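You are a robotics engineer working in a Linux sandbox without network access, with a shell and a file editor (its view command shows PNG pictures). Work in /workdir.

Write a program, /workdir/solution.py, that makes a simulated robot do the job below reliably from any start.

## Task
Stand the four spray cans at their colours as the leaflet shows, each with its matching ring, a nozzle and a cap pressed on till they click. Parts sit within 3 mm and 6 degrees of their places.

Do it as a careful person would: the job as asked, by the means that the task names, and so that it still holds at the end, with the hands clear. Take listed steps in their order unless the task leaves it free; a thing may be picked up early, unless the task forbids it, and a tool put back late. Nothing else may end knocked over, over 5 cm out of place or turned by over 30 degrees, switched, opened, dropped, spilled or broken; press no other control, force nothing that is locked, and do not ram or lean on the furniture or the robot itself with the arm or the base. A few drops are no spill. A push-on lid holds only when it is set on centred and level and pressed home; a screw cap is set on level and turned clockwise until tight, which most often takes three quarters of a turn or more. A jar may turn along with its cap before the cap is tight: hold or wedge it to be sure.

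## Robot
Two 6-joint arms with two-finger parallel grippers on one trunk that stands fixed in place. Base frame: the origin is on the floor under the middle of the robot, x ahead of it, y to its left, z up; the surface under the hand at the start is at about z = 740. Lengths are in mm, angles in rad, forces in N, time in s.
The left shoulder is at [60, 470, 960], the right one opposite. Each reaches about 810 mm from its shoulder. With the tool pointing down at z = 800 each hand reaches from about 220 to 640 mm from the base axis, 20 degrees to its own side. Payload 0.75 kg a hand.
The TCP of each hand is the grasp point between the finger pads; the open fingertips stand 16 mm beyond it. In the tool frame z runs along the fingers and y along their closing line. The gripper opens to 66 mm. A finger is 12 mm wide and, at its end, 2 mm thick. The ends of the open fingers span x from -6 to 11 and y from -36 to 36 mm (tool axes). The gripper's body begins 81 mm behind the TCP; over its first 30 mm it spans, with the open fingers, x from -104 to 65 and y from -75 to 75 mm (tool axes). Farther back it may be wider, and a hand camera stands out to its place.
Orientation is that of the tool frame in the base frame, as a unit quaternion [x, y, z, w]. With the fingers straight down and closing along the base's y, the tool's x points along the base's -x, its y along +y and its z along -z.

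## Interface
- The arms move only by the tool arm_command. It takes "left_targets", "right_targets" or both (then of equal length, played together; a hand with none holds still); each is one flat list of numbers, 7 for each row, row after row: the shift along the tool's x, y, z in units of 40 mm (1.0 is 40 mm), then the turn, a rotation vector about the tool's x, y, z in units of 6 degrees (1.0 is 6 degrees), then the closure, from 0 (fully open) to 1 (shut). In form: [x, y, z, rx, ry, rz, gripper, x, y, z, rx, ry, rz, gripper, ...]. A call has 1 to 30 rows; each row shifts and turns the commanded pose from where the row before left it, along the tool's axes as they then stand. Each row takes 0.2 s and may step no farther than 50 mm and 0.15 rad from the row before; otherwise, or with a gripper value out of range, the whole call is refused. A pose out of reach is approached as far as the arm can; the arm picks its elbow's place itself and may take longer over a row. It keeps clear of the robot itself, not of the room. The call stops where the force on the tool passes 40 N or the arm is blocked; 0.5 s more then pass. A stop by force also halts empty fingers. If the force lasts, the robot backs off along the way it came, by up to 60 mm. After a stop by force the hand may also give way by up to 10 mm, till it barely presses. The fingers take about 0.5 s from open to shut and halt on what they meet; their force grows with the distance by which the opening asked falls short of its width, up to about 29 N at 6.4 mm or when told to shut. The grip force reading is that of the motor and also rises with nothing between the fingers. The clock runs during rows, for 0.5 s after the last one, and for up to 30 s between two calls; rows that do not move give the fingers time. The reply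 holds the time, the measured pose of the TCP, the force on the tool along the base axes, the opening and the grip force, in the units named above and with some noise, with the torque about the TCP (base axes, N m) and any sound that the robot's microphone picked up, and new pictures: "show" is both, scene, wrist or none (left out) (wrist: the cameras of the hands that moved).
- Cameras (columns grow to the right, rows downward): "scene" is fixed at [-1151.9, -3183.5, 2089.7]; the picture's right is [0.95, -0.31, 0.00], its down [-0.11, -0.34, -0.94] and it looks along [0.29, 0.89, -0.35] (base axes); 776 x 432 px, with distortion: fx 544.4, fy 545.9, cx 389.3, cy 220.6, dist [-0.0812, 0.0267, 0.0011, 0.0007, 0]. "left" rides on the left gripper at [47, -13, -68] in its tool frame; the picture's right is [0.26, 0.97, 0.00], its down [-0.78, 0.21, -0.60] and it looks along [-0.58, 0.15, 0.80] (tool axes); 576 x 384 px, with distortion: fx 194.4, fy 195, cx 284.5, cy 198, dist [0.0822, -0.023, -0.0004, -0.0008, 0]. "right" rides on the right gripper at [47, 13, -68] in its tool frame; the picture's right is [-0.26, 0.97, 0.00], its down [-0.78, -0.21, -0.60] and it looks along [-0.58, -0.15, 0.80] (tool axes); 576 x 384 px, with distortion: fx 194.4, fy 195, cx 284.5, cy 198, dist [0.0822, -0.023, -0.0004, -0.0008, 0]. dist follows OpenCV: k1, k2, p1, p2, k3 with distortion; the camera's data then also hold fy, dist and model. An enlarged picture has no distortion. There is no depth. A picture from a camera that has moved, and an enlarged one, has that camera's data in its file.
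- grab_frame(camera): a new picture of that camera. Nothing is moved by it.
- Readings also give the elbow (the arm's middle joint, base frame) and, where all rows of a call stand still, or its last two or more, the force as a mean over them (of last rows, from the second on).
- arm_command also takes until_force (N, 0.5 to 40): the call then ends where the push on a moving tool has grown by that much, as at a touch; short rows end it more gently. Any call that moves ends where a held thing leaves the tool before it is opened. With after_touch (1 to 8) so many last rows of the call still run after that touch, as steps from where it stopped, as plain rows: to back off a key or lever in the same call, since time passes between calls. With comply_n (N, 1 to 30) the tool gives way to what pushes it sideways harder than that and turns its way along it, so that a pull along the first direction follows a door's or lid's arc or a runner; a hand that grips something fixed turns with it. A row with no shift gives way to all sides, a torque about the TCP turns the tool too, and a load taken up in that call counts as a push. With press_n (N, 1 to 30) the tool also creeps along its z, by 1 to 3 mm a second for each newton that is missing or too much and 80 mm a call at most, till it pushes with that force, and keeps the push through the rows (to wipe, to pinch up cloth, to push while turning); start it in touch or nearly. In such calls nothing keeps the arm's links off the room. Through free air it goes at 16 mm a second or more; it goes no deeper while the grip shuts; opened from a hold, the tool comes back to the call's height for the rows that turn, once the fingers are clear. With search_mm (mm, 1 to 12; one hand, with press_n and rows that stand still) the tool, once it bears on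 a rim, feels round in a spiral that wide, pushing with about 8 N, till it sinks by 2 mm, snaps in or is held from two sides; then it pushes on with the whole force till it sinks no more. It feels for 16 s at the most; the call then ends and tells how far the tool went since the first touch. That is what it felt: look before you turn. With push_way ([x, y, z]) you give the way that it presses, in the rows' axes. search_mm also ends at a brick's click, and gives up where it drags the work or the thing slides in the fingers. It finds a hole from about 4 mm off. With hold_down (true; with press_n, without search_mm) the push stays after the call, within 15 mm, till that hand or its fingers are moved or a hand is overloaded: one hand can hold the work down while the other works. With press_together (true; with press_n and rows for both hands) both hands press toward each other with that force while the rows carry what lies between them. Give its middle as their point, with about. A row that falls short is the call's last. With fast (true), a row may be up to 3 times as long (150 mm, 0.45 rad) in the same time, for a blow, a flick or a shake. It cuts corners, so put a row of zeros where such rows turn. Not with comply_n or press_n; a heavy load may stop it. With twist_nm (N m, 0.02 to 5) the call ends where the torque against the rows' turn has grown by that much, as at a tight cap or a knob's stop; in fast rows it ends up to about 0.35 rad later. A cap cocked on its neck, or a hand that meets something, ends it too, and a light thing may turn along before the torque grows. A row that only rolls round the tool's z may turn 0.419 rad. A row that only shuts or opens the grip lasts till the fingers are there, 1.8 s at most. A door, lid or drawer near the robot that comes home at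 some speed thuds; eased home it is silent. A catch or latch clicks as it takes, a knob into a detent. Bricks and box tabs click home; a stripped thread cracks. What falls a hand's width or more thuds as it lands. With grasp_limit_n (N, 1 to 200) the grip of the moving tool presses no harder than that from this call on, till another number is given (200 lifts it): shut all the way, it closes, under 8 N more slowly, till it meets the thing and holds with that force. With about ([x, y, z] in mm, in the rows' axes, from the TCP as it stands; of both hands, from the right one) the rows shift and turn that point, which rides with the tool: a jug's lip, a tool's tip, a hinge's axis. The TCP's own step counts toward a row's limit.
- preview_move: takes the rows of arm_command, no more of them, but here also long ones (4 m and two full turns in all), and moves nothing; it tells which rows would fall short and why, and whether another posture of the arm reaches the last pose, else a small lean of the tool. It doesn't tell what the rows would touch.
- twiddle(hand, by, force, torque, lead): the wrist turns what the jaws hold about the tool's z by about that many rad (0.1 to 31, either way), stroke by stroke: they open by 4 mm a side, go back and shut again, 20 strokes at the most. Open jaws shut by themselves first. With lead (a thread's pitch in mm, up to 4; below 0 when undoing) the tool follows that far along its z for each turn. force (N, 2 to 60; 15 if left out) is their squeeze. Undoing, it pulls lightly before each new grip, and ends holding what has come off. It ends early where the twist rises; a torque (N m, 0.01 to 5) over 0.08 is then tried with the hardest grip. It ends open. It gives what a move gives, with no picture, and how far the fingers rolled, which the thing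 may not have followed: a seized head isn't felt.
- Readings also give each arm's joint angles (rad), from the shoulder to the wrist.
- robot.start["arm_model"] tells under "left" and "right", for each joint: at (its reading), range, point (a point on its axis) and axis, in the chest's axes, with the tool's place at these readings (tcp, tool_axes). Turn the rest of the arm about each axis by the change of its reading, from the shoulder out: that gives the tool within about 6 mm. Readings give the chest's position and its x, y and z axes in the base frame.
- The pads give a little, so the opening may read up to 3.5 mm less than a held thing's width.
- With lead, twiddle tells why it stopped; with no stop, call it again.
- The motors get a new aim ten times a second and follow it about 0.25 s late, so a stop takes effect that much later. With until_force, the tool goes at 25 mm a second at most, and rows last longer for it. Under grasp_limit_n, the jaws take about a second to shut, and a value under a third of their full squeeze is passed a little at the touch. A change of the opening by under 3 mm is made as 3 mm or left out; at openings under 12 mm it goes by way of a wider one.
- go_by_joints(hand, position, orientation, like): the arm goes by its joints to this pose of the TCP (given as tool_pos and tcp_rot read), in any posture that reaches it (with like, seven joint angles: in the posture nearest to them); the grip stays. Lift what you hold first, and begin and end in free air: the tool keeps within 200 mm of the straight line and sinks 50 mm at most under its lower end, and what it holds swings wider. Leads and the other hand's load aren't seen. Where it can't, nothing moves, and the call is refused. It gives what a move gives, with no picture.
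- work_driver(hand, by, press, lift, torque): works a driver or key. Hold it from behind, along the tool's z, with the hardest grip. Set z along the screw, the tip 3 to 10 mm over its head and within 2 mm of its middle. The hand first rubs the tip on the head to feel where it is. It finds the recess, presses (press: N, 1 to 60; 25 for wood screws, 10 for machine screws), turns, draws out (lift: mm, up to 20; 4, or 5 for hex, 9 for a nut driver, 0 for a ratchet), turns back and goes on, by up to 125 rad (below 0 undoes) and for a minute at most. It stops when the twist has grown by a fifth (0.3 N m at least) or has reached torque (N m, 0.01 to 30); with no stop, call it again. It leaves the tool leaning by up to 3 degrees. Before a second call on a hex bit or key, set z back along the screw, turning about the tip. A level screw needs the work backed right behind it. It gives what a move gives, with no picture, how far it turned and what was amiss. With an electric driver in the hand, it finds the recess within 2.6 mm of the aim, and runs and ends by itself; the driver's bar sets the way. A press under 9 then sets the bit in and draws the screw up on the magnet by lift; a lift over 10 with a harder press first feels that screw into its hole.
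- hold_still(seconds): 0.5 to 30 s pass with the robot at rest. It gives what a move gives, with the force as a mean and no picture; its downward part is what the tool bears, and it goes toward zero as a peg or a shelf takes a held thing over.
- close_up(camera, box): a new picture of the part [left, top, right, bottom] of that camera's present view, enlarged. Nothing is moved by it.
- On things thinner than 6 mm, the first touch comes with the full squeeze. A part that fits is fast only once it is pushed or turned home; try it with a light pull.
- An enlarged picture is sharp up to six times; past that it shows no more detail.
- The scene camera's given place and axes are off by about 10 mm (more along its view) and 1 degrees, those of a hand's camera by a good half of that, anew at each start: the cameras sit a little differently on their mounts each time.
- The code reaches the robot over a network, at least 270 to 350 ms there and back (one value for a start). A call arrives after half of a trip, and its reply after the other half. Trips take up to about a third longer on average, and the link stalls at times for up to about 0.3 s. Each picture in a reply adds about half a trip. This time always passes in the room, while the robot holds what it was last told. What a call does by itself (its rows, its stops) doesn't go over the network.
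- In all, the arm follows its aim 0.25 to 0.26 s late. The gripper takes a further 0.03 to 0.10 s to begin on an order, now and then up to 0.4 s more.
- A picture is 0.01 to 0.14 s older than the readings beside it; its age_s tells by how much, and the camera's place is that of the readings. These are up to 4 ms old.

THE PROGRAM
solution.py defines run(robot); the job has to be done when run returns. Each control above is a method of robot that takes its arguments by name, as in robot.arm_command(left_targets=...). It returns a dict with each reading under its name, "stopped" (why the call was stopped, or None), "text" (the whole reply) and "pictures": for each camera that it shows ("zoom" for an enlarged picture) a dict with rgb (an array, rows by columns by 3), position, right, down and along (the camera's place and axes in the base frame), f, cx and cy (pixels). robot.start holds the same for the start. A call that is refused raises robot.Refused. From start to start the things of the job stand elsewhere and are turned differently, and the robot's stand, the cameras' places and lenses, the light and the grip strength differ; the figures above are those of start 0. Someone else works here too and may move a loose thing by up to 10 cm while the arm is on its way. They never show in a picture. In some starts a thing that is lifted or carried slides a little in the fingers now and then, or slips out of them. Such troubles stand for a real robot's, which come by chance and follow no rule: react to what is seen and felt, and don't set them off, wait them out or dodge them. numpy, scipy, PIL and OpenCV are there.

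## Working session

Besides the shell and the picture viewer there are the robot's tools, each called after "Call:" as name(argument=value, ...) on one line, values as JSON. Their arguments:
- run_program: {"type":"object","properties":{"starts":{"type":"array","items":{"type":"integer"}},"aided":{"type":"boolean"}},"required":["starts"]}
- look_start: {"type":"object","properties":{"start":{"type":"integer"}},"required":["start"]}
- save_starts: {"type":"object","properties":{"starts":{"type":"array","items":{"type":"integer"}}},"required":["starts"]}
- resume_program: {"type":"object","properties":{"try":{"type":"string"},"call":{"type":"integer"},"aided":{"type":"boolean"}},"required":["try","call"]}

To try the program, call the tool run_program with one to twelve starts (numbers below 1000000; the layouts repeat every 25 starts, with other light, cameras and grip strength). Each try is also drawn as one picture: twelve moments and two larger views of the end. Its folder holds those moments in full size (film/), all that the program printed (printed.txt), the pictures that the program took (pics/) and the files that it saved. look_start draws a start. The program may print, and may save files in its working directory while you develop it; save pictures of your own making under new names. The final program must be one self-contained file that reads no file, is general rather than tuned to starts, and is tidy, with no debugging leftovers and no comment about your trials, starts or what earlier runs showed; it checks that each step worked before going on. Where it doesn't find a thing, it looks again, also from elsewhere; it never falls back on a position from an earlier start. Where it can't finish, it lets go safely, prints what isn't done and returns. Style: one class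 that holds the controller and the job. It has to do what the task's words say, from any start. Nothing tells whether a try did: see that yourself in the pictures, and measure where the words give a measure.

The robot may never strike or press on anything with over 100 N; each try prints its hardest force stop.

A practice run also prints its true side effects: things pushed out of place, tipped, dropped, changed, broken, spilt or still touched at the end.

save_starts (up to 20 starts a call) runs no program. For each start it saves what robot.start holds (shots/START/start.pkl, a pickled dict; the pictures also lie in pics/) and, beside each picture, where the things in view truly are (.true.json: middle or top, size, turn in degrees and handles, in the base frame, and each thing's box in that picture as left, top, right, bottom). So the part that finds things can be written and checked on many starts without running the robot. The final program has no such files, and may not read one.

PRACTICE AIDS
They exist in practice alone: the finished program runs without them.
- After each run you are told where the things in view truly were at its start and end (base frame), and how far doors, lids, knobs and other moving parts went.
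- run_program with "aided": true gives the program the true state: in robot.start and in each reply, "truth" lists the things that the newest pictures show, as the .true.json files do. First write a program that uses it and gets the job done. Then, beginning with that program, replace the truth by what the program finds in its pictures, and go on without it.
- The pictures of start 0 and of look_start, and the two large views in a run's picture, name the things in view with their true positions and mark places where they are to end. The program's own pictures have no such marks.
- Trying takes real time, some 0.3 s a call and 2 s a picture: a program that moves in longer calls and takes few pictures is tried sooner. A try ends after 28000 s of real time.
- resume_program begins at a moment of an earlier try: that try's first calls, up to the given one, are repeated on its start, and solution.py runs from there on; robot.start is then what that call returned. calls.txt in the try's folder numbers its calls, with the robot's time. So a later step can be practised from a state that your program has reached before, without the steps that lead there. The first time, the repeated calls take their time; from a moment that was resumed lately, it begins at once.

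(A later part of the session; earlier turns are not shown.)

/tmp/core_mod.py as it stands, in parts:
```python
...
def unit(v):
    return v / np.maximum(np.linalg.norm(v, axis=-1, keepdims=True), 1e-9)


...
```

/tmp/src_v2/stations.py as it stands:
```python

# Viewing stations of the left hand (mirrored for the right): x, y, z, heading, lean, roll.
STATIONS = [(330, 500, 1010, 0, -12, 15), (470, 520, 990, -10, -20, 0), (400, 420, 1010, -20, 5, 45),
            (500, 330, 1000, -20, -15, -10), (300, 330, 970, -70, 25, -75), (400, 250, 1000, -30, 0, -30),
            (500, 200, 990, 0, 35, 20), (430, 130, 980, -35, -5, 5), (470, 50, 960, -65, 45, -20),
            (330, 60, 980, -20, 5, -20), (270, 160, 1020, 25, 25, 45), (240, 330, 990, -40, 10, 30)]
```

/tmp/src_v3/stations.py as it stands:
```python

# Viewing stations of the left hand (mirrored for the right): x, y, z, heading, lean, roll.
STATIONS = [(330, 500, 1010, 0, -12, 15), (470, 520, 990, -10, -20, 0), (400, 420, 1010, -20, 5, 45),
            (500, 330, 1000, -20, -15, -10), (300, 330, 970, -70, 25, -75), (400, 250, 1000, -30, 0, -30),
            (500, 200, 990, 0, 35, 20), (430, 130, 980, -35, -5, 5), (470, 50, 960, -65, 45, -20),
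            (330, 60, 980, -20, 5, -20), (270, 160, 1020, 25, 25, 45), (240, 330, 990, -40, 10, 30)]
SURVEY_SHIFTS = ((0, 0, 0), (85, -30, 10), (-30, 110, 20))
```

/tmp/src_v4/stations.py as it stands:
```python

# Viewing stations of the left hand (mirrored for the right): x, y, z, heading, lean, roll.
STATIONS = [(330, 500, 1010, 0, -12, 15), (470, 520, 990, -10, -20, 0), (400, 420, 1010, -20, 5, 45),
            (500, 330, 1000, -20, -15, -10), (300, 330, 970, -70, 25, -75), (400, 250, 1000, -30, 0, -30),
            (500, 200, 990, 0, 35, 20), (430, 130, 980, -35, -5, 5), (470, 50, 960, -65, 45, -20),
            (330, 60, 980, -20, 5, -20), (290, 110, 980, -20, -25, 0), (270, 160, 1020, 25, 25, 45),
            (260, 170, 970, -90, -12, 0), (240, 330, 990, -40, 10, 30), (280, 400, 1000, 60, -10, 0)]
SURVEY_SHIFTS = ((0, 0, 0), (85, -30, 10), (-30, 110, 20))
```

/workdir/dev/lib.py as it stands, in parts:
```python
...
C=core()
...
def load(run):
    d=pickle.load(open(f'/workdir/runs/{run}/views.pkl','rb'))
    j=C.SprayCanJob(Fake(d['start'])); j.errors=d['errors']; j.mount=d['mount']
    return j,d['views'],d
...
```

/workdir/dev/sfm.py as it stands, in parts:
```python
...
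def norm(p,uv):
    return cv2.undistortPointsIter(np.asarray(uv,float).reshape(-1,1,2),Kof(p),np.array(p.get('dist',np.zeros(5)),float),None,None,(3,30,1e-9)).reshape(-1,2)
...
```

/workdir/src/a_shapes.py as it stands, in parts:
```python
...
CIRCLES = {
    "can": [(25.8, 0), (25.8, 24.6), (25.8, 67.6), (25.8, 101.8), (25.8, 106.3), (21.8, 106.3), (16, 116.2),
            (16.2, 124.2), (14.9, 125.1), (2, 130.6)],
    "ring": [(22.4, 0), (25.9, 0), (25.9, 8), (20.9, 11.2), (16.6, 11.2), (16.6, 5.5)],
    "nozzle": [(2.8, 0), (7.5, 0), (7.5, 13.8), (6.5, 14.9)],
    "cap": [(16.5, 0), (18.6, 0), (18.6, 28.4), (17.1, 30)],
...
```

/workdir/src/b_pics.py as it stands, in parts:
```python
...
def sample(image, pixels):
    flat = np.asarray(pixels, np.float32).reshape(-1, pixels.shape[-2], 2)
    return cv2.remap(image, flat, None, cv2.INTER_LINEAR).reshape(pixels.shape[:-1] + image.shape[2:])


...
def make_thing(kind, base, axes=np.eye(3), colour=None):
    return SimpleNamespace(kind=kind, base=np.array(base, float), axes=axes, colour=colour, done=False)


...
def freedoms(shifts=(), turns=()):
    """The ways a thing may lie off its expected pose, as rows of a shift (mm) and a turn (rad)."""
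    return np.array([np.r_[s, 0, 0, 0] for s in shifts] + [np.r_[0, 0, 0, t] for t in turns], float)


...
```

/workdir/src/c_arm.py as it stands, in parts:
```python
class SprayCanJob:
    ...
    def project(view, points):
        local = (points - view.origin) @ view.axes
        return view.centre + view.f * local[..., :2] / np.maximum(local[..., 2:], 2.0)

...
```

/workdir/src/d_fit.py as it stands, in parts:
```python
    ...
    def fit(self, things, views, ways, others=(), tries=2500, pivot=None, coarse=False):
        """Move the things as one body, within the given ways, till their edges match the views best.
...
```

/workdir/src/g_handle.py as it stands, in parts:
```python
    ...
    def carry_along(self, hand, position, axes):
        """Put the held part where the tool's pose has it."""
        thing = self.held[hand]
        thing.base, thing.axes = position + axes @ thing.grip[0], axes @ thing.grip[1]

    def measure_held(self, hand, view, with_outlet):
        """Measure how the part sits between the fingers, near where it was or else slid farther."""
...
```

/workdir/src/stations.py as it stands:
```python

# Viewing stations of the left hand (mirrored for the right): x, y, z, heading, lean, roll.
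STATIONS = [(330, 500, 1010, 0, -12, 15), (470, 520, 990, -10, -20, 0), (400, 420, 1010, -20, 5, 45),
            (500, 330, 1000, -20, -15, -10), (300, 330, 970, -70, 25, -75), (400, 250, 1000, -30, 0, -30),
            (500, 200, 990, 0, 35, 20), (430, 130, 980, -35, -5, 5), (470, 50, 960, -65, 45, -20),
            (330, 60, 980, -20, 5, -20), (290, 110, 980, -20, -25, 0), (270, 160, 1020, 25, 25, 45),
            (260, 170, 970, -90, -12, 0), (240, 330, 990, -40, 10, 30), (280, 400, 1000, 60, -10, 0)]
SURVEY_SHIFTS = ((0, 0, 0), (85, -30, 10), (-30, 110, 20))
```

```bash
cd /workdir; sed -n 196,252p runs/026_start2/log.txt | cut -c1-190; echo ......; sed -n 309,366p runs/026_start2/log.txt | cut -c1-190
```

```text
   truth blue spray can [503.0, 167.0, 823.0] tilt 0 yaw -43.0
   truth blue colour ring [503.0, 167.0, 870.0] tilt 0 yaw -74.0
[372 t747] PLAN nozzle yellow 15.44 right 9 44 20 0 [331.49 -38.17 749.69] [509.15   7.38 887.34] [0. 0. 1.] True 
[376 t757] locate nozzle 0.81 [0.39 1.31 0.69] [0. 0. 1.] v64
[376 t757] outlet 0.0 0 0 
[378 t762] at part [-0.22 -0.2  -0.57] 
[379 t764] gripped 13.5 
[380 t766] pick held 
[384 t772] held nozzle 0.82 0.46 [-1.72 -1.99  1.24] [ 0.01 -0.01  1.  ] v65
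[387 t776] shown 0.7 [-0.3  -1.15  0.87] v66
[387 t776] outlet 0.27 355 42 
[402 t811] held nozzle 0.43 0.49 [-2.19 -0.17 -8.62] [0.04 0.09 1.  ] v67
[403 t811] target 0.69 [ 0.8  -1.92 -1.37] v68
hover 411 t827.5 r [ 1.28 -0.34 14.08] [ 1.05 -0.7  -0.23] F [2.2, 1.5, 1.6] w 13.5 32.6
  lower 412 t829.3 r [ 1.27  0.64 14.02] [ 0.31 -0.59  0.3 ] F [-2.0, -3.9, 5.6] w 13.5 32.9
  lower 413 t831.1 r [ 1.2   0.68 14.12] [ 0.43 -0.71  0.05] F [0.3, 0.6, 4.5] w 13.5 32.8
[415 t833] held nozzle 0.5 0.37 [ 0.38  0.15 -1.31] [0.02 0.   1.  ] v69
[416 t833] target 0.58 [0.49 0.95 0.17] v70
hover 421 t843.8 r [-0.17  0.53  8.78] [ 0.05 -0.37  0.24] F [0.6, 0.3, 2.8] w 13.6 32.7
  lower 422 t845.9 r [1.13 0.53 9.2 ] [ 0.57 -0.37 -0.06] F [0.7, 1.3, -0.8] w 13.5 33.5
  lower 423 t847.7 r [1.06 0.62 8.43] [ 0.27 -0.61  0.16] F [-1.8, -3.7, 2.9] w 13.5 33.3
  lower 424 t849.5 r [1.38 0.51 8.54] [ 0.52 -0.55  0.14] F [0.7, 0.3, 1.4] w 13.5 33.3
  lower 425 t851.6 r [1.92 0.3  8.68] [ 0.5  -0.68 -0.03] F [-1.1, -3.0, 0.1] w 13.6 33.6
[427 t854] held nozzle 0.48 0.4 [ 0.04 -0.04 -0.17] [-0.    0.01  1.  ] v71
[428 t854] target 0.49 [-4.47 -2.22  0.1 ] v72
hover 429 t856.8 r [ 0.33 -0.28 10.64] [ 0.2  -0.24 -0.07] F [1.5, 1.0, -0.5] w 13.5 33.2
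  lower 430 t858.6 r [1.3  1.28 9.99] [ 0.71 -0.83 -0.11] F [2.3, 1.0, 2.8] w 13.6 32.7
  lower 431 t860.4 r [1.98 0.39 9.74] [ 0.39 -0.61 -0.07] F [-1.2, -2.2, 2.8] w 13.5 32.9
[433 t862] held nozzle 0.49 0.36 [-0.45 -0.07  1.09] [0.   0.01 1.  ] v73
[434 t862] target 0.41 [-1.42 -1.86 -1.01] v74
hover 439 t872.9 r [-0.15  0.45 11.24] [-0.15 -0.38  0.21] F [0.6, 0.5, 1.0] w 13.5 33.2
  lower 440 t874.8 r [ 1.95  0.84 10.92] [ 0.57 -0.52  0.09] F [0.7, 0.8, 0.9] w 13.5 33.3
  lower 441 t876.6 r [ 1.96  0.63 10.64] [ 0.47 -0.55  0.05] F [-0.2, -2.1, 4.1] w 13.5 32.9
[443 t879] held nozzle 0.42 0.39 [ 1.47  0.28 -3.15] [0.01 0.01 1.  ] v75
[444 t879] target 0.36 [-2.52 -2.35  0.65] v76
hover 445 t881.9 r [ 0.59  0.3  11.59] [ 0.35 -0.25  0.19] F [1.5, 1.1, -0.4] w 13.6 32.9
  lower 446 t883.8 r [ 1.12  0.78 11.1 ] [ 0.55 -0.45  0.08] F [-2.0, -2.6, 2.7] w 13.5 33.3
  lower 447 t885.7 r [ 1.71  0.77 10.95] [ 0.25 -0.87  0.4 ] F [-0.7, -3.1, 4.3] w 13.5 33.3
[449 t888] held nozzle 0.45 0.41 [-1.46 -0.35  3.26] [-0.01  0.01  1.  ] v77
[450 t888] target 0.38 [ 0.97  1.44 -1.22] v78
hover 452 t892.5 r [ 0.6  -0.34 11.44] [-0.1  -0.27  0.07] F [0.3, 0.4, 1.6] w 13.5 33.2
  lower 453 t894.4 r [ 1.23  1.03 10.91] [ 0.3  -0.79  0.24] F [1.6, -0.2, 4.8] w 13.5 33.0
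  lower 454 t896.2 r [ 1.39  0.76 10.86] [ 0.37 -0.81  0.42] F [2.6, 1.1, 5.5] w 13.6 33.5
[456 t898] held nozzle 0.45 0.3 [-0.11  0.01  0.21] [-0.01 -0.    1.  ] v79
[457 t898] target 0.34 [-1.93 -2.22  1.67] v80
hover 465 t914.6 r [ 1.08 -0.42 11.24] [ 0.29 -0.5  -0.23] F [5.6, 2.9, 1.3] w 13.6 32.6
  lower 466 t916.4 r [ 2.31 -0.49 10.79] [ 0.31 -0.71  0.15] F [3.3, 1.0, 1.0] w 13.6 33.2
  lower 467 t918.4 r [ 2.48 -0.69 10.79] [ 0.38 -0.63 -0.07] F [3.0, -0.9, 1.2] w 13.6 33.2
[469 t920] held nozzle 0.41 0.26 [-1.07 -0.29  3.43] [0.02 0.01 1.  ] v81
[470 t920] target 0.33 [7.8  7.8  2.01] v82
hover 474 t929.4 r [-0.2   0.34 10.86] [ 0.29 -0.38 -0.16] F [1.1, 2.0, -1.1] w 13.6 33.1
  lower 475 t931.4 r [ 0.92  1.08 10.83] [ 0.75 -0.71  0.12] F [0.9, 1.3, 1.1] w 13.6 33.2
  lower 476 t933.3 r [ 1.19  1.17 10.54] [ 0.61 -0.58  0.07] F [1.3, 3.8, 1.4] w 13.6 32.6
[476 t933] delivered False 
   truth white nozzle [303.0, 143.0, 755.0] tilt 0 yaw -88.0
   truth white nozzle [306.0, 83.0, 755.0] tilt 0 yaw -88.0
   truth white nozzle [308.0, 23.0, 755.0] tilt 0 yaw -88.0
......
[673 t1240] PLAN nozzle yellow 16.99 left 9 38 350 0 [300.    82.69 749.55] [506.78   5.21 886.45] [0. 0. 1.] True 
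[677 t1276] locate nozzle 0.8 [0.33 0.41 1.83] [0. 0. 1.] v173
[677 t1276] outlet 0.0 0 2 
[680 t1283] at part [ 0.89 -0.8   0.68] 
[681 t1285] gripped 13.8 
[682 t1287] pick held 
[687 t1296] held nozzle 0.73 0.67 [-0.53  1.47  0.75] [-0.  0.  1.] v174
[690 t1300] shown 0.63 [ 0.02  0.09 -1.99] v175
[690 t1300] outlet 0.28 2 40 
[704 t1332] held nozzle 0.37 0.31 [-4.04  0.75 -4.63] [-0.01 -0.07  1.  ] v176
[705 t1332] target 0.66 [0.65 1.43 0.62] v177
hover 707 t1336.7 l [ 0.46  0.06 11.62] [ 0.07 -0.4  -0.12] F [2.3, -2.9, 1.1] w 13.8 32.6
  lower 708 t1338.6 l [ 1.   -0.98 10.75] [-0.25 -0.38 -0.24] F [-3.6, 3.8, 1.7] w 13.8 32.6
  lower 709 t1340.4 l [1.33 0.28 8.79] [-0.07 -0.39 -0.07] F [-1.3, -0.7, 3.0] w 13.8 33.1
  lower 710 t1342.3 l [ 1.6  -0.57  8.78] [-0.31 -0.63 -0.15] F [-0.7, 0.1, 2.4] w 13.8 33.3
  lower 711 t1344.2 l [ 1.5  -0.31  8.06] [-0.38 -0.61 -0.31] F [4.1, -5.6, 6.1] w 13.8 33.8
  lower 712 t1346.0 l [1.22 0.23 7.98] [-0.31 -0.62 -0.16] F [-3.6, 2.7, 4.4] w 13.8 33.5
  lower 713 t1347.8 l [ 1.42 -0.13  9.03] [-0.29 -0.36 -0.16] F [-4.1, 5.5, -0.1] w 13.8 33.1
[715 t1350] held nozzle 0.33 0.28 [-0.06  0.14  0.44] [-0.02 -0.1   1.  ] v178
[716 t1350] target 0.59 [ 0.07 -0.44  0.12] v179
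hover 719 t1356.7 l [-0.11 -0.36 10.78] [-0.12 -0.12 -0.06] F [3.3, -3.6, 1.5] w 13.8 33.1
  lower 720 t1358.6 l [ 0.75 -1.03 10.8 ] [-0.56 -0.47  0.06] F [-3.0, 4.7, -1.3] w 13.8 33.0
  lower 721 t1360.5 l [ 0.83 -1.42 11.68] [-0.57 -0.48  0.07] F [-4.6, 6.9, -2.1] w 13.8 32.6
[723 t1362] held nozzle 0.31 0.31 [-1.89  0.09  2.07] [-0.12  0.1   0.99] v180
[724 t1362] target 0.63 [ 0.03  0.11 -0.08] v181
hover 725 t1366.0 l [ 0.19 -0.23 12.98] [ 0.05 -0.17 -0.29] F [0.8, -0.4, 0.3] w 13.8 33.2
  lower 726 t1367.8 l [ 0.94 -1.07 10.42] [-0.35 -0.61  0.18] F [4.0, -5.6, 5.8] w 13.8 33.0
  lower 727 t1369.7 l [ 0.64 -1.36 10.4 ] [-0.37 -0.61 -0.18] F [-2.2, 1.7, 2.3] w 13.8 32.4
  lower 728 t1371.6 l [ 0.72 -1.18 10.39] [-0.4  -0.62 -0.07] F [2.6, -3.2, 5.1] w 13.8 33.3
[730 t1374] held nozzle 0.36 0.41 [-11.55   0.08   1.55] [ 0.35 -0.05  0.93] v182
[731 t1374] target 0.63 [ 0.11 -0.29  0.24] v183
hover 734 t1380.9 l [-0.28  0.38 13.2 ] [-0.33 -0.15 -0.2 ] F [-3.7, 5.3, 0.2] w 13.8 32.4
  lower 735 t1382.9 l [ 1.79 -1.48 13.68] [-0.4  -0.94 -0.42] F [-0.1, -4.0, 7.2] w 13.8 33.1
  lower 736 t1384.7 l [ 0.52 -1.22 13.48] [ 0.12 -0.84 -0.43] F [-0.9, -0.2, 5.3] w 13.8 33.1
[738 t1386] held nozzle 0.23 0.37 [9.59 1.01 1.75] [ 0.11 -0.08  0.99] v184
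[739 t1386] target 0.5 [-0.3   0.06 -0.12] v185
hover 741 t1391.9 l [ 0.02 -0.25  9.43] [ 0.17 -0.01 -0.12] F [0.6, 0.0, -0.9] w 13.8 33.0
  lower 742 t1393.8 l [ 0.82 -0.96  9.62] [-0.35 -0.55 -0.21] F [-0.2, 0.1, 2.3] w 13.8 33.3
  lower 743 t1395.7 l [ 0.58 -0.78  9.34] [-0.02 -0.86 -0.39] F [-1.1, 0.9, 6.2] w 13.8 33.1
[745 t1398] held nozzle 0.27 0.21 [-2.53  0.92 -2.84] [-0.01 -0.04  1.  ] v186
[746 t1398] target 0.53 [ 0.22  0.2  -0.21] v187
hover 754 t1413.8 l [ 0.11 -0.07 13.86] [-0.17 -0.77 -0.12] F [0.9, -2.3, 4.8] w 13.8 33.3
  lower 755 t1415.6 l [ 1.37 -1.44 14.29] [-0.13 -0.8  -0.61] F [-0.8, -0.3, 5.6] w 13.8 32.7
  lower 756 t1417.5 l [ 1.01 -0.67 14.38] [-0.21 -0.75  0.  ] F [-0.7, -0.4, 2.2] w 13.8 32.7
[758 t1419] held nozzle 0.39 0.33 [ 0.13 -2.15 -3.46] [-0.02  0.1   0.99] v188
[759 t1419] target 0.48 [0.05 0.25 0.09] v189
hover 767 t1435.9 l [ 0.08 -0.37 14.86] [-0.36 -0.82 -0.39] F [0.4, -2.6, 2.2] w 13.8 33.7
  lower 768 t1437.8 l [ 1.09 -1.82 15.03] [-0.25 -0.3  -0.21] F [-1.9, 1.9, 1.7] w 13.8 33.4
  lower 769 t1439.6 l [ 1.14 -1.74 14.87] [-0.05 -0.85 -0.46] F [1.9, -4.4, 3.7] w 13.8 33.1
[771 t1442] held nozzle 0.37 0.34 [ 2.73 -0.4  -3.24] [-0.03  0.02  1.  ] v190
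[772 t1442] target 0.52 [ 0.27 -0.28 -0.06] v191
hover 780 t1458.8 l [-1.11 -0.51 16.28] [-0.53 -0.92 -0.71] F [-0.7, -2.3, 3.6] w 13.8 32.8
  lower 781 t1460.7 l [-0.04 -0.98 16.73] [-0.46 -0.59 -0.02] F [-1.9, 4.2, 0.5] w 13.8 32.7
  lower 782 t1462.5 l [ 0.33 -1.59 16.71] [-0.14 -0.63 -0.37] F [-2.3, 3.2, 2.3] w 13.8 32.9
[782 t1462] delivered False 
   truth white nozzle [304.0, 143.0, 755.0] tilt 0 yaw -88.0
   truth white nozzle [515.0, 4.0, 897.0] tilt 17 yaw 93.0
   truth white nozzle [308.0, 23.0, 755.0] tilt 0 yaw -88.0
```

```bash
cd /workdir; sed -n 421,486p runs/026_start2/log.txt | cut -c1-190; ls runs/026_start2 | grep -E "fit_0(6[4-9]|7|8)"
```

```text
[978 t1760] PLAN nozzle yellow 21.83 left 9 32 350 0 [302.29  22.06 749.55] [507.74   4.68 886.4 ] [0. 0. 1.] True 
[982 t1796] locate nozzle 0.84 [-0.12  1.01  2.29] [0. 0. 1.] v282
[982 t1796] outlet 0.0 0 2 
[986 t1805] at part [-0.39 -0.77  0.99] 
[987 t1807] gripped 13.6 
[988 t1810] pick held 
[993 t1818] held nozzle 0.75 0.69 [-0.34  1.55  0.23] [0.   0.01 1.  ] v283
[996 t1822] shown 0.61 [-0.08 -0.4  -1.75] v284
[996 t1822] outlet 0.28 358 38 
[1010 t1852] held nozzle 0.71 0.66 [0.12 0.02 0.21] [ 0.01 -0.    1.  ] v285
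[1011 t1852] target 0.67 [0.58 0.84 0.85] v286
hover 1019 t1868.2 l [-0.72 -0.08 11.29] [ 0.06 -0.02 -0.33] F [-4.6, 5.0, -1.5] w 13.6 33.0
  lower 1020 t1870.0 l [ 0.75 -0.57  8.71] [-0.07 -0.24 -0.27] F [-5.2, 7.3, -1.6] w 13.6 33.2
  lower 1021 t1871.9 l [0.66 0.14 3.83] [-0.03 -0.25 -0.06] F [-3.6, 3.7, 0.4] w 13.6 33.3
  press 8 1022 t1873.4 l [-0.96  0.37 -0.12] [ 0.12  0.11 -0.13] F [-6.9, 9.0, -0.7] w 13.6 33.4
  press 12 1023 t1874.8 l [-0.75  0.39 -0.59] [-0.02  0.35 -0.07] F [-5.6, 5.8, 5.0] w 13.6 33.0
  press 16 1024 t1876.3 l [-0.38  0.35 -2.22] [-0.04  0.45 -0.32] F [2.1, -4.0, 11.4] w 13.6 33.1
   ! 1025 arm_command ['heard: snap']
  press 20 1025 t1877.8 l [-0.25 -0.09 -5.92] [ 0.25  0.81 -0.11] F [-7.1, 8.2, 8.8] w 13.6 33.4
[1028 t1883] delivered True 
   truth white nozzle [304.0, 143.0, 755.0] tilt 0 yaw -88.0
   truth white nozzle [556.0, -38.0, 766.0] tilt 90 yaw 85.0
   truth white nozzle [514.0, 7.0, 890.0] tilt 1 yaw 96.0
   truth white nozzle [602.0, -35.0, 747.0] tilt 90 yaw 12.0
[1028 t1883] PLAN nozzle red 20.01 left 9 5 180 0 [298.24 142.53 750.29] [320.    40.   749.41] [0. 0. 1.] False 
[1032 t1893] locate nozzle 0.81 [0.84 1.19 0.54] [0. 0. 1.] v287
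[1032 t1893] outlet 0.23 1 36 
[1034 t1898] at part [-0.21  0.63 -0.6 ] 
[1035 t1900] gripped 13.9 
[1036 t1902] pick held 
[1042 t1914] held nozzle 0.53 0.5 [ 1.08  1.52 -1.59] [-0.  0.  1.] v288
  lower 1044 t1918.3 l [-0.29  0.33  2.93] [-0.2  -0.18 -0.12] F [-2.3, 4.4, -0.2] w 13.9 32.8
  lower 1045 t1920.3 l [ 0.96 -1.81  1.42] [-0.4  -0.28  0.3 ] F [-0.7, 0.2, 3.8] w 13.9 33.0
  lower 1046 t1922.2 l [ 0.82 -1.71  1.5 ] [-0.61 -0.4  -0.27] F [-1.6, 2.1, 1.3] w 13.9 33.4
  lower 1047 t1924.1 l [ 0.65 -1.8   1.51] [-0.46 -0.18  0.13] F [-1.3, 2.2, 0.9] w 13.9 32.6
[1050 t1930] delivered True 
   truth white nozzle [326.0, 39.0, 755.0] tilt 0 yaw 150.0
   truth white nozzle [556.0, -38.0, 766.0] tilt 90 yaw 85.0
   truth white nozzle [514.0, 7.0, 890.0] tilt 1 yaw 96.0
   truth white nozzle [602.0, -35.0, 747.0] tilt 90 yaw 12.0
[1050 t1930] PLAN nozzle red 12.64 right 9 25 10 0 [320.    40.   749.41] [514.45 -75.25 884.72] [0. 0. 1.] True 
[1055 t1941] locate nozzle 0.88 [-0.02 -2.77  0.51] [0. 0. 1.] v289
[1055 t1941] outlet 0.0 0 0 
[1058 t1948] at part [ 0.45 -0.51  0.53] 
[1059 t1950] gripped 13.8 
[1060 t1952] pick held 
[1064 t1958] held nozzle 0.81 0.75 [-1.85 -1.91  0.66] [ 0.   -0.01  1.  ] v290
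[1067 t1962] shown 0.59 [-1.02 -0.41  1.6 ] v291
[1067 t1962] outlet 0.26 359 39 
[1080 t1990] held nozzle 0.78 0.68 [ 0.03 -0.01  0.08] [0.   0.01 1.  ] v292
[1081 t1990] target 0.77 [-0.33  0.14  0.97] v293
hover 1082 t1993.4 r [-0.45 -0.36 10.29] [-0.03  0.01  0.27] F [2.4, 2.2, -0.4] w 13.8 32.7
  lower 1083 t1995.3 r [-0.26 -2.    5.6 ] [-0.02 -0.35 -0.23] F [-5.0, -4.4, -1.4] w 13.8 32.6
  lower 1084 t1997.4 r [ 0.87 -0.28  5.14] [ 0.19 -0.57  0.05] F [0.3, -1.5, 2.5] w 13.8 33.3
  lower 1085 t1999.5 r [ 1.   -0.59  4.51] [ 0.31 -0.67  0.07] F [-4.8, -4.2, 1.9] w 13.8 33.2
  press 8 1086 t2000.9 r [-1.7  -0.47  0.4 ] [ 0.01  0.14 -0.08] F [-5.8, -5.1, 0.6] w 13.8 33.1
  press 12 1087 t2002.4 r [-0.72 -0.36 -0.12] [ 0.02  0.14 -0.08] F [-2.8, -2.7, 3.7] w 13.8 32.6
  press 16 1088 t2003.8 r [-0.33 -0.06 -0.81] [-0.02  0.26  0.03] F [-5.0, -4.7, 6.1] w 13.8 32.8
  press 20 1089 t2005.2 r [-0.06 -0.04 -2.69] [-0.01  0.4  -0.08] F [-2.6, -2.7, 11.5] w 13.8 33.0
   ! 1090 arm_command ['heard: snap']
  press 25 1090 t2006.7 r [ 0.05  0.16 -5.75] [-0.13  0.61 -0.21] F [0.9, 1.4, 15.4] w 13.8 32.9
[1093 t2012] delivered True 
   truth white nozzle [520.0, -73.0, 890.0] tilt 0 yaw 95.0
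   truth white nozzle [556.0, -38.0, 766.0] tilt 90 yaw 85.0
   truth white nozzle [514.0, 7.0, 890.0] tilt 1 yaw 96.0
   truth white nozzle [602.0, -35.0, 747.0] tilt 90 yaw 12.0
fit_064_locate.jpg
fit_065_held.jpg
fit_066_shown.jpg
fit_067_held.jpg
fit_068_target.jpg
fit_069_held.jpg
fit_070_target.jpg
fit_071_held.jpg
fit_072_target.jpg
fit_073_held.jpg
fit_074_target.jpg
fit_075_held.jpg
fit_076_target.jpg
fit_077_held.jpg
fit_078_target.jpg
fit_079_held.jpg
fit_080_target.jpg
fit_081_held.jpg
fit_082_target.jpg
```

```bash
cd /workdir; cat mont.py; R=runs/026_start2; python3 mont.py /tmp/m.png 3 0.9 $R/fit_065_held.jpg $R/fit_067_held.jpg $R/fit_069_held.jpg $R/fit_174_held.jpg $R/fit_176_held.jpg $R/fit_178_held.jpg $R/fit_283_held.jpg $R/fit_285_held.jpg $R/fit_292_held.jpg
```

```text
import sys,cv2,numpy as np
def mont(files,out,cols=2,scale=1.0,rot=False):
    ims=[]
    for f in files:
        im=cv2.imread(f) if isinstance(f,str) else f
        if rot: im=im[::-1,::-1]
        im=cv2.resize(im,None,fx=scale,fy=scale,interpolation=cv2.INTER_CUBIC if scale>1 else cv2.INTER_AREA)
        if isinstance(f,str): cv2.putText(im,f[-28:],(3,12),0,0.45,(0,255,255),1)
        ims.append(im)
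    h=max(i.shape[0] for i in ims);w=max(i.shape[1] for i in ims)
    rows=(len(ims)+cols-1)//cols
    M=np.zeros((rows*h,cols*w,3),np.uint8)
    for k,i in enumerate(ims):
        M[k//cols*h:k//cols*h+i.shape[0],k%cols*w:k%cols*w+i.shape[1]]=i
    cv2.imwrite(out,M)
if __name__=='__main__':
    mont(sys.argv[4:],sys.argv[1],int(sys.argv[2]),abs(float(sys.argv[3])),float(sys.argv[3])<0)
```

View /tmp/m.png

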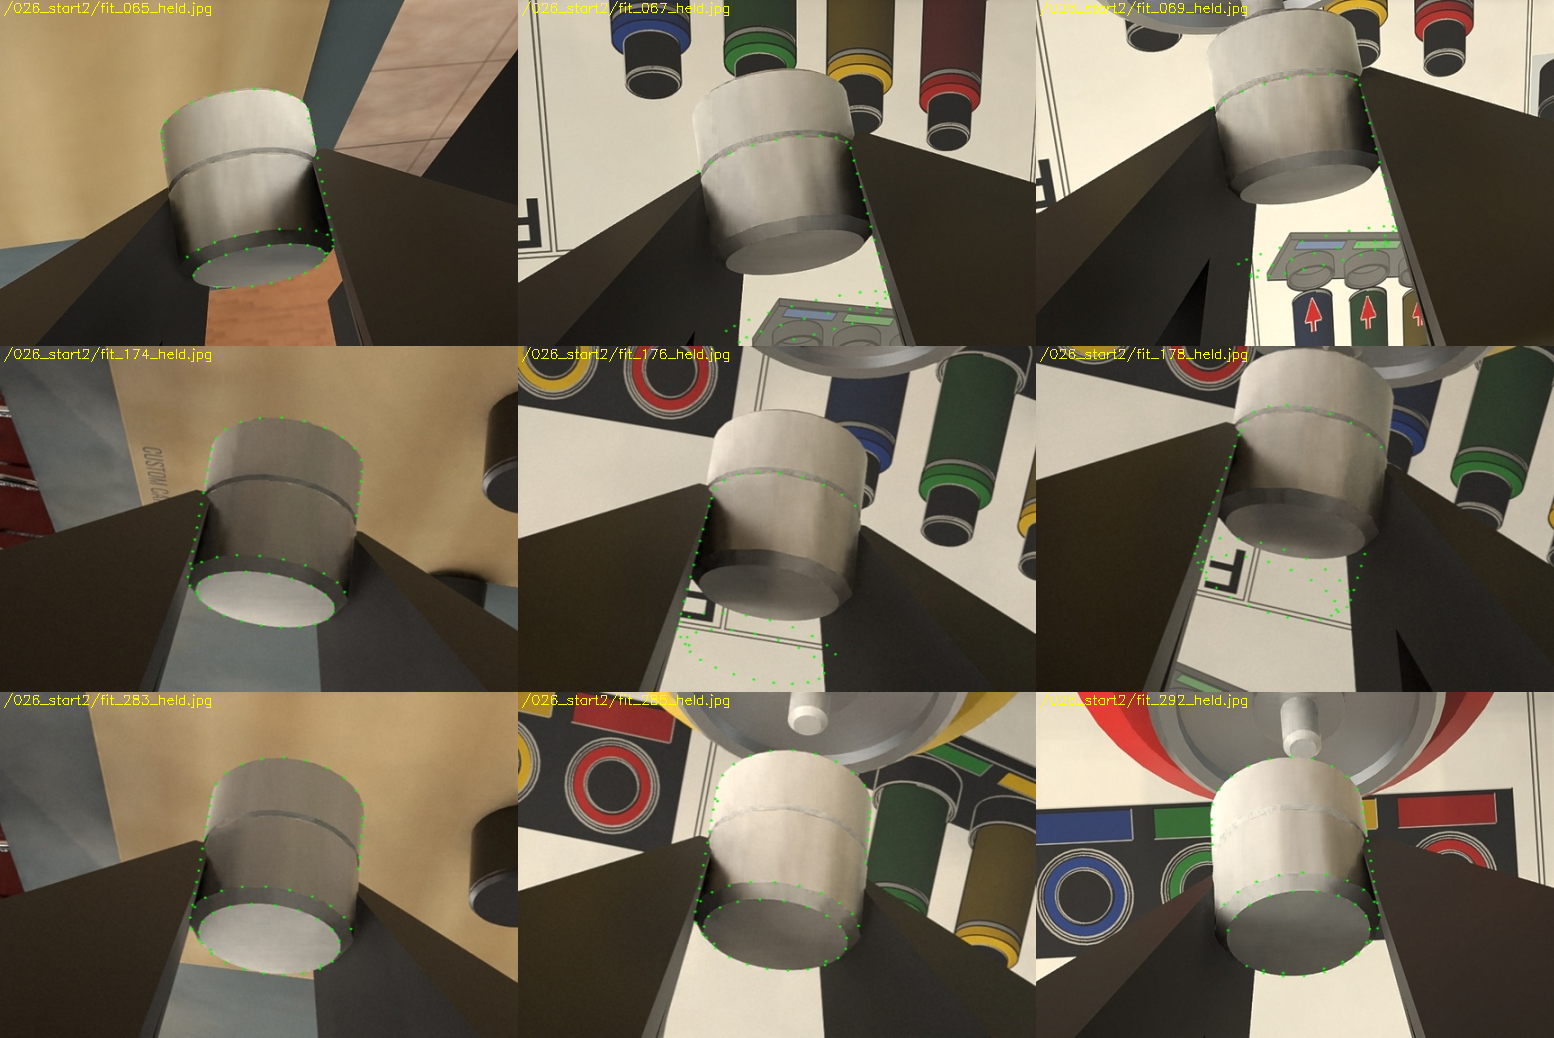

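```bash
cd /workdir; cat dev/lib.py; cat dev/t46.py | head -40
```

```text
import sys,pickle,glob,numpy as np,cv2,importlib.util,os,subprocess
sys.path.insert(0,'/workdir')
np.set_printoptions(precision=2,suppress=True,linewidth=220)
def core():
    src=''.join(open(f).read() for f in sorted(glob.glob('/workdir/src/a_*.py'))+['/workdir/src/stations.py']+sorted(glob.glob('/workdir/src/b_*.py'))+sorted(glob.glob('/workdir/src/[c-y]_*.py')))
    p='/tmp/core_mod_%d.py'%os.getpid(); open(p,'w').write(src)
    sp=importlib.util.spec_from_file_location('core_mod',p); m=importlib.util.module_from_spec(sp); sys.modules['core_mod']=m; sp.loader.exec_module(m); return m
C=core()
class Fake:
    def __init__(s,st): s.start=st
def load(run):
    d=pickle.load(open(f'/workdir/runs/{run}/views.pkl','rb'))
    j=C.SprayCanJob(Fake(d['start'])); j.errors=d['errors']; j.mount=d['mount']
    return j,d['views'],d
def draw(j,v,things,others=(),scale=1,col=(0,255,0)):
    im=cv2.resize(np.ascontiguousarray(v.rgb[...,::-1]),None,fx=scale,fy=scale,interpolation=cv2.INTER_CUBIC)
    for t in things:
        P,_=j.visible_edges([t],v,[o for o in others if o is not t])
        for u in j.project(v,P): cv2.circle(im,tuple(np.round(((u+.5)*scale-.5)*16).astype(int)),14,col,-1,cv2.LINE_AA,4)
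    return im
from mont import mont
from lib import *
from types import SimpleNamespace as NS
def test(run,L):
    j,V,d=load(run)
    views=V[:30]
    j.find_stand(j.top_view(views),views); j.find_furniture(j.top_view(views))
    for n,kind in L:
        v=V[n]
        t=min([t for t in v.things if t.kind==kind],key=lambda t:np.linalg.norm(t.base-v.tcp)); th=NS(**t.__dict__)
        j.things=[x for x in v.things if x is not t]+[th]
        j.look_closely=lambda *a:v
        j.note=lambda *a,**k: print(run,n,kind,t.axes[:,2],'->',round(a[2],2),a[3],a[4]) if a[0]=='locate' else 0
        j.locate(v.hand,th)
test('024_start15',[(n,'nozzle') for n in (211,214,245,246,277)])
test('021_start6',[(67,'nozzle'),(103,'nozzle')]); test('018_start10',[(44,'ring')])
```

```bash
cd /workdir/dev; cat > t50.py <<'E'
from lib import *
from types import SimpleNamespace as NS
j,V,d=load('026_start2')
for n in (65,174,283,290):
    v=V[n]
    t=min([t for t in v.things if t.kind=='nozzle'],key=lambda t:np.linalg.norm(t.base-v.tcp)); th=NS(**t.__dict__)
    j.held[v.hand]=th; j.note=lambda *a,**k: None
    j.measure_held(v.hand,v,False)
    ang=np.linspace(0,2*np.pi,90)
    out=[]
    for h in np.arange(3,10,0.2):
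        P=th.base+np.c_[7.5*np.cos(ang),7.5*np.sin(ang),0*ang+h]@th.axes.T
        N=np.c_[np.cos(ang),np.sin(ang),0*ang]@th.axes.T
        vis=(C.unit(v.origin-P)*N).sum(1)>0.4
        out.append(C.sample(v.rgb,j.project(v,P[vis])).mean())
    print(n,np.round(out).astype(int))
print(np.arange(3,10,0.2))
E
python3 t50.py
```

```text
65 [177 177 176 175 175 174 173 173 172 171 170 169 167 166 162 127 124 138 161 160 157 154 152 149 147 144 142 139 137 134 132 129 126 124 121]
174 [107 107 107 106 106 106 106 105 104 103 103 102 101 100  98  72  72  76  96  92  93  92  91  91  89  87  87  86  85  83  82  82  81  80  79]
283 [118 118 118 117 117 117 117 117 117 116 116 116 116 115 114 100  99 100 113 109 109 107 106 105 104 103 103 103 102 102 101 100 100  99  98]
290 [194 194 194 193 194 193 194 193 194 194 193 193 193 193 192 181 181 181 184 190 190 190 189 189 189 189 188 188 188 187 187 187 186 185 184]
[3.  3.2 3.4 3.6 3.8 4.  4.2 4.4 4.6 4.8 5.  5.2 5.4 5.6 5.8 6.  6.2 6.4 6.6 6.8 7.  7.2 7.4 7.6 7.8 8.  8.2 8.4 8.6 8.8 9.  9.2 9.4 9.6 9.8]
```

```bash
cd /workdir/dev; cat > t51.py <<'E'
from lib import *
from types import SimpleNamespace as NS
import re,time
runs=sys.argv[1:]
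for run in runs:
    j,V,d=load(run)
    for l in open(f'/workdir/runs/{run}/log.txt'):
        m=re.match(r'\[\d+ t\d+\] held (\w+) (\S+) (\S+) .* v(\d+)',l)
        if not m: continue
        kind,a,b,n=m.group(1),float(m.group(2)),float(m.group(3)),int(m.group(4))
        v=V[n]
        c=[t for t in v.things if t.kind==kind and hasattr(t,'grip')]
        t=min(c,key=lambda t:np.linalg.norm(t.base-v.tcp)); thing=NS(**t.__dict__)
        j.held[v.hand]=thing; j.carry_along(v.hand,v.tcp,v.tool)
        x,y,z=v.tool.T
        roll=np.cross(y,thing.axes[:,2])*(0.02 if kind=='can' else 0.09)
        out=[]
        for slide,tilt in ((1,0.02),(2,0.03),(4,0.04),(14,0.35)):
            seen=C.make_thing(kind,thing.base,thing.axes)
            mt=j.fit([seen],[v],C.freedoms([slide*x,min(3,slide+1)*y,slide*z],[tilt*y,roll]),tries=900*slide,pivot=v.tcp+v.tool@thing.pad)
            out.append((mt,(seen.base-thing.base)@v.tool))
        old=max(out[2][0],out[3][0]-0.05); best=max(o[0] for o in out)
        if best-old>0.06 or best<0.5: print(run,n,kind,' | '.join('%.2f %s'%(m_,s.round(1)) for m_,s in out),flush=True)
E
(time python3 t51.py 026_start2 025_start2 025_start7 025_start16 025_start18) > /tmp/o1 2>&1 &
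(time python3 t51.py 026_start22 026_start23 026_start24 025_start19 025_start20 023_start6 023_start21) > /tmp/o2 2>&1; wait; cat /tmp/o1 /tmp/o2
```

```text
026_start2 67 nozzle 0.76 [ 0.2  0.  -0.1] | 0.78 [ 0.3  0.  -0.3] | 0.43 [-4.  -0.5 -5.4] | 0.54 [-2.2 -0.2 -8.6]
026_start2 71 nozzle 0.49 [ 0.  -0.  -0.2] | 0.34 [-0.2 -0.3 -0.3] | 0.48 [ 0.  -0.  -0.2] | 0.45 [-10.7  -1.4  14.4]
026_start2 73 nozzle 0.48 [-0.1  0.   0.4] | 0.50 [-0.5 -0.1  1. ] | 0.49 [-0.5 -0.1  1.1] | 0.41 [-9.3 -1.2 14.1]
026_start2 75 nozzle 0.42 [ 0. -0.  0.] | 0.42 [ 1.   0.2 -2.4] | 0.42 [ 1.5  0.3 -3.1] | 0.44 [-5.1 -0.6  6.8]
026_start2 77 nozzle 0.33 [ 0.2  0.1 -0.2] | 0.39 [-1.1 -0.3  2.6] | 0.45 [-1.5 -0.4  3.3] | 0.46 [-4.2 -0.9 10.8]
026_start2 79 nozzle 0.44 [-0.2  0.   0.4] | 0.44 [-0.2 -0.   0.4] | 0.45 [-0.1  0.   0.2] | 0.35 [-4.7 -1.5 17.9]
026_start2 81 nozzle 0.33 [-0.5  0.  -0.1] | 0.36 [-0.3 -0.3  2. ] | 0.41 [-1.1 -0.3  3.4] | 0.31 [ 8.7 -0.9 -4.5]
026_start2 176 nozzle 0.59 [0.2 0.  0. ] | 0.52 [-0.   0.   0.3] | 0.37 [-4.   0.7 -4.6] | 0.36 [-7.7  1.7  7.4]
026_start2 178 nozzle 0.32 [-0.   0.1  0.4] | 0.33 [-0.6 -0.1  1.3] | 0.33 [-0.1  0.1  0.4] | 0.33 [-1.8  0.2  3.8]
026_start2 180 nozzle 0.30 [-0.2 -0.3 -0.6] | 0.31 [-0.2 -0.2 -0.2] | 0.31 [-0.2 -0.2 -0.2] | 0.36 [-1.9  0.1  2.1]
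026_start2 182 nozzle 0.34 [-0.3  0.1  0.4] | 0.35 [ 0.2 -0.  -0.1] | 0.36 [0.1 0.  0.1] | 0.46 [-11.6   0.1   1.6]
026_start2 184 nozzle 0.26 [-1.2 -1.7 -0.9] | 0.24 [-2.  -1.4 -0.3] | 0.23 [-5.2 -0.1 -1.6] | 0.42 [9.6 1.  1.8]
026_start2 186 nozzle 0.31 [-1.  -0.8 -0.4] | 0.30 [-2.7  1.  -2.8] | 0.27 [-2.5  0.9 -2.8] | 0.26 [2.8 0.1 6.6]
026_start2 188 nozzle 0.29 [-1.2 -0.4 -1.4] | 0.30 [-1.  -0.5 -1.7] | 0.39 [ 0.1 -2.1 -3.5] | 0.38 [ 4.5 -1.9  0.9]
026_start2 190 nozzle 0.27 [ 0.4 -0.1 -0.6] | 0.31 [ 1.4 -0.3 -1.8] | 0.37 [ 2.7 -0.4 -3.2] | 0.39 [-14.    1.5  18. ]
025_start16 37 can 0.47 [-0.1  0.4  0.4] | 0.47 [-0.1  0.4  0.4] | 0.47 [-0.1  0.4  0.4] | 0.47 [-0.   0.4  0.4]
025_start16 38 can 0.47 [ 0.2 -0.4 -0. ] | 0.47 [ 0.2 -0.4 -0. ] | 0.47 [ 0.2 -0.4  0. ] | 0.47 [ 0.3 -0.3 -0. ]
025_start18 51 can 0.49 [-1.  -1.3  1.2] | 0.49 [-1.  -1.3  1.2] | 0.49 [-1.  -1.3  1.2] | 0.49 [-1.1 -1.3  1.2]

real	0m55.354s
user	0m53.413s
sys	0m1.244s
026_start22 32 can 0.46 [-0.5  0.3  1. ] | 0.46 [-0.5  0.3  1. ] | 0.46 [-0.5  0.3  1. ] | 0.46 [-0.7  0.4  1.1]
026_start22 33 can 0.48 [ 0.1 -0.2 -0.1] | 0.48 [ 0.1 -0.2 -0.1] | 0.48 [ 0.  -0.3 -0.1] | 0.48 [ 0.  -0.3 -0.1]
026_start22 36 can 0.46 [-0.6 -0.2  0.6] | 0.46 [-0.6 -0.2  0.6] | 0.46 [-0.6 -0.2  0.6] | 0.45 [-0.6 -0.2  0.6]

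real	1m14.456s
user	1m28.164s
sys	0m2.240s
```

```bash
cd /workdir/dev; cat > t52.py <<'E'
from lib import *
from types import SimpleNamespace as NS
import re,time
run='026_start2'
j,V,d=load(run)
for groove in (0,1):
  if groove: C.CIRCLES['nozzle'].append((7.5,5.9))
  for n in (67,69,71,73,75,77,79,81,176,178,180,182,184,186,188,190,285,292,65):
        v=V[n]; kind='nozzle'
        c=[t for t in v.things if t.kind==kind and hasattr(t,'grip')]
        t=min(c,key=lambda t:np.linalg.norm(t.base-v.tcp)); thing=NS(**t.__dict__)
        j.held[v.hand]=thing; j.carry_along(v.hand,v.tcp,v.tool)
        x,y,z=v.tool.T
        roll=np.cross(y,thing.axes[:,2])*(0.02 if kind=='can' else 0.09)
        out=[]
        for slide,across,tilt,r in ((1.5,2,0.02,1),(4,3,0.04,1),(12,1.5,0.02,.5),(14,3,0.35,1)):
            seen=C.make_thing(kind,thing.base,thing.axes)
            mt=j.fit([seen],[v],C.freedoms([slide*x,across*y,slide*z],[tilt*y,roll*r]),tries=int(900*slide),pivot=v.tcp+v.tool@thing.pad)
            out.append((mt,(seen.base-v.tcp)@v.tool))
        print(groove,n,kind,' | '.join('%.2f %s'%(m_,s.round(1)) for m_,s in out),flush=True)
E
python3 t52.py
```

```text
0 67 nozzle 0.77 [10.8 -2.  20. ] | 0.43 [ 6.6 -2.5 14.7] | 0.45 [ 7.4 -2.2 12.7] | 0.54 [ 8.4 -2.2 11.5]
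0 69 nozzle 0.33 [ 8.2 -2.2 11.6] | 0.50 [ 8.8 -2.  10.1] | 0.44 [ 9.1 -2.   9.3] | 0.42 [ 3.7 -2.6 16.1]
0 71 nozzle 0.49 [ 8.8 -2.  10.1] | 0.48 [ 8.8 -2.1 10. ] | 0.47 [ 8.9 -2.  10. ] | 0.45 [-1.9 -3.4 24.5]
0 73 nozzle 0.48 [ 8.8 -2.  10.2] | 0.49 [ 8.4 -2.1 11.1] | 0.51 [ 8.3 -2.1 11.1] | 0.41 [-0.5 -3.3 24.1]
0 75 nozzle 0.42 [ 8.4 -2.1 11.1] | 0.42 [ 9.8 -1.8  7.9] | 0.39 [ 2.3 -2.7 16.9] | 0.44 [ 3.3 -2.7 17.8]
0 77 nozzle 0.33 [ 9.7 -1.7  8.2] | 0.45 [ 8.4 -2.2 11.2] | 0.42 [ 7.  -2.4 14.2] | 0.46 [ 5.7 -2.8 18.8]
0 79 nozzle 0.40 [ 8.4 -2.2 11.2] | 0.45 [ 8.3 -2.2 11.4] | 0.41 [-1.7 -3.4 25.7] | 0.35 [ 3.7 -3.7 29.1]
0 81 nozzle 0.43 [ 7.6 -2.3 13.1] | 0.41 [ 7.2 -2.5 14.8] | 0.32 [12.9 -2.  15.5] | 0.31 [17.  -3.1  6.9]
0 176 nozzle 0.57 [11.8  1.5 21.6] | 0.37 [ 7.6  2.2 16.9] | 0.35 [ 7.4  2.2 17.3] | 0.36 [ 3.9  3.2 28.9]
0 178 nozzle 0.32 [ 7.6  2.2 17.2] | 0.33 [ 7.5  2.3 17.3] | 0.43 [ 7.3  2.2 17.3] | 0.33 [ 5.7  2.4 20.7]
0 180 nozzle 0.30 [ 7.5  2.1 16.8] | 0.31 [ 7.3  2.2 17.1] | 0.31 [ 8.   2.  15.7] | 0.36 [ 5.6  2.4 19.4]
0 182 nozzle 0.34 [ 5.7  2.4 19.4] | 0.36 [ 5.8  2.5 19.5] | 0.42 [-5.2  2.  14.3] | 0.46 [-5.9  2.5 20.9]
0 184 nozzle 0.27 [-6.9  0.9 19.7] | 0.23 [-11.1   2.4  19.4] | 0.38 [ 1.6  3.1 27.6] | 0.42 [ 3.7  3.5 22.7]
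0 186 nozzle 0.35 [ 1.7  2.5 20.8] | 0.27 [ 1.1  4.4 19.9] | 0.22 [ 4.2  4.1 32.7] | 0.26 [ 6.4  3.6 29.2]
0 188 nozzle 0.28 [ 0.1  3.9 18.3] | 0.39 [ 1.3  2.3 16.4] | 0.28 [ 2.1  3.3 15. ] | 0.38 [ 5.7  2.6 20.8]
0 190 nozzle 0.29 [ 1.8  2.2 15.7] | 0.37 [ 4.   1.9 13.2] | 0.41 [ 8.   3.  25.7] | 0.39 [-12.8   3.7  34.4]
0 285 nozzle 0.71 [12.3  1.6 21.2] | 0.71 [12.4  1.6 21.1] | 0.70 [12.3  1.6 21.2] | 0.71 [12.4  1.6 21.1]
0 292 nozzle 0.78 [ 9.4 -1.9 22.2] | 0.78 [ 9.4 -1.9 22.2] | 0.77 [ 9.4 -1.9 22.2] | 0.73 [ 9.3 -2.1 22.3]
0 65 nozzle 0.80 [10.8 -2.  19.7] | 0.82 [10.6 -2.  20.1] | 0.80 [10.7 -2.  19.9] | 0.51 [ 0.9 -3.6 27.9]
1 67 nozzle 0.74 [10.7 -2.  20.2] | 0.76 [11.  -2.  19.7] | 0.37 [ 1.2 -2.7 18.5] | 0.53 [-5.7 -2.6 16.3]
1 69 nozzle 0.30 [ 7.9 -2.1 11. ] | 0.39 [ 8.8 -2.  10.1] | 0.36 [ 1.1 -2.8 18.5] | 0.38 [ 0.4 -3.2 23.2]
1 71 nozzle 0.27 [ 8.4 -2.1 10. ] | 0.38 [ 7.6 -2.3 12.5] | 0.38 [ 1.6 -2.9 19.9] | 0.27 [-1.5 -3.3 23. ]
1 73 nozzle 0.40 [ 8.8 -2.  10.1] | 0.41 [ 8.7 -2.1 10.3] | 0.33 [ 2.7 -2.5 17.2] | 0.29 [-0.6 -3.2 23.1]
1 75 nozzle 0.35 [ 8.5 -2.1 11. ] | 0.35 [ 3.1 -2.6 15.9] | 0.36 [ 2.2 -2.6 17. ] | 0.25 [ 1.1 -2.9 20.5]
1 77 nozzle 0.26 [ 9.9 -1.8  7.9] | 0.29 [14.2 -2.4 13. ] | 0.30 [-0.9 -1.   6. ] | 0.29 [ 0.5 -3.  21. ]
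1 79 nozzle 0.36 [ 8.2 -2.2 11.6] | 0.39 [13.1 -2.4 15.2] | 0.40 [-0.6 -3.3 24.5] | 0.31 [ 1.7 -2.7 17.7]
1 81 nozzle 0.29 [ 8.  -2.1 10.9] | 0.36 [13.  -2.3 15.2] | 0.28 [14.4 -3.6 12.2] | 0.29 [17.2 -3.7  6.1]
1 176 nozzle 0.56 [11.7  1.5 21.7] | 0.57 [11.8  1.4 21.5] | 0.57 [11.8  1.5 21.6] | 0.43 [ 4.5  2.9 26.4]
1 178 nozzle 0.29 [ 7.6  2.3 17.2] | 0.30 [ 7.1  2.2 18. ] | 0.41 [-4.1  1.8 12.9] | 0.46 [-2.4  2.2 14.9]
1 180 nozzle 0.28 [ 7.9  2.  15.8] | 0.27 [ 7.5  2.1 16.8] | 0.26 [ 8.1  1.9 15.6] | 0.34 [-4.1  4.  30.1]
1 182 nozzle 0.22 [ 5.4  2.3 19.3] | 0.29 [ 5.3  2.5 21. ] | 0.33 [-5.1  1.9 14.2] | 0.39 [-9.9  2.8 25.9]
1 184 nozzle 0.23 [-6.7  0.8 19.5] | 0.23 [-6.7  0.8 19.5] | 0.39 [ 3.2  2.7 23.8] | 0.29 [-5.8  3.6 35.2]
1 186 nozzle 0.30 [ 1.7  2.5 20.8] | 0.27 [ 2.   4.  18.7] | 0.23 [ 1.8  3.8 19.1] | 0.31 [ 0.9  4.5 20.1]
1 188 nozzle 0.25 [ 0.2  4.  18.2] | 0.26 [ 1.5  3.6 15.9] | 0.23 [ 3.7  2.7 14.1] | 0.24 [ 4.3  2.6 13.5]
1 190 nozzle 0.29 [ 2.7  2.2 16.3] | 0.33 [ 4.4  2.2 13.2] | 0.32 [ 4.3  2.2 13.4] | 0.30 [ 9.5  2.5 23.7]
1 285 nozzle 0.63 [12.4  1.6 21.1] | 0.62 [12.3  1.6 21.2] | 0.62 [12.4  1.6 21.1] | 0.61 [12.3  1.6 21.1]
1 292 nozzle 0.69 [ 9.5 -1.9 22.1] | 0.66 [ 9.4 -1.9 22.3] | 0.67 [ 9.6 -1.9 22.1] | 0.57 [ 9.4 -2.  22.5]
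1 65 nozzle 0.78 [10.8 -2.  19.8] | 0.78 [10.8 -2.  19.8] | 0.75 [10.8 -2.  19.9] | 0.76 [10.8 -2.  19.7]
```

```bash
cd /workdir; cp -r src /tmp/src_v5; cat ed.py; grep -n "coarse" src/*.py
```

```text
def sub(f,a,b):
    s=open(f).read(); assert s.count(a)==1,(f,a,s.count(a)); open(f,'w').write(s.replace(a,b))
def cut(f,a,b,new):
    s=open(f).read(); assert s.count(a)==1,(f,a,s.count(a)); i=s.index(a); k=s.index(b,i) if b else len(s); open(f,'w').write(s[:i]+new+s[k:])
src/d_fit.py:27:    def fit(self, things, views, ways, others=(), tries=2500, pivot=None, coarse=False):
src/d_fit.py:40:        for blur in (3.0, 1.8, 1.0, 0.6, 0.3, 0.15, 0.0)[0 if coarse else 2:]:
src/e_find.py:91:    def endwise_fits(self, thing, views, ways, others=(), coarse=False):
src/e_find.py:94:        return [(self.fit([seen], views, ways, others, coarse=coarse) - 0.04 * i, seen) for i, seen in enumerate(poses)]
src/e_find.py:116:            match = self.fit([thing], views, ways, tries=3000 + 200 * lift, pivot=pivot, coarse=can)
src/e_find.py:128:        options = self.endwise_fits(thing, views, freedoms(np.diag([spread, spread, 4])), coarse=can)
```

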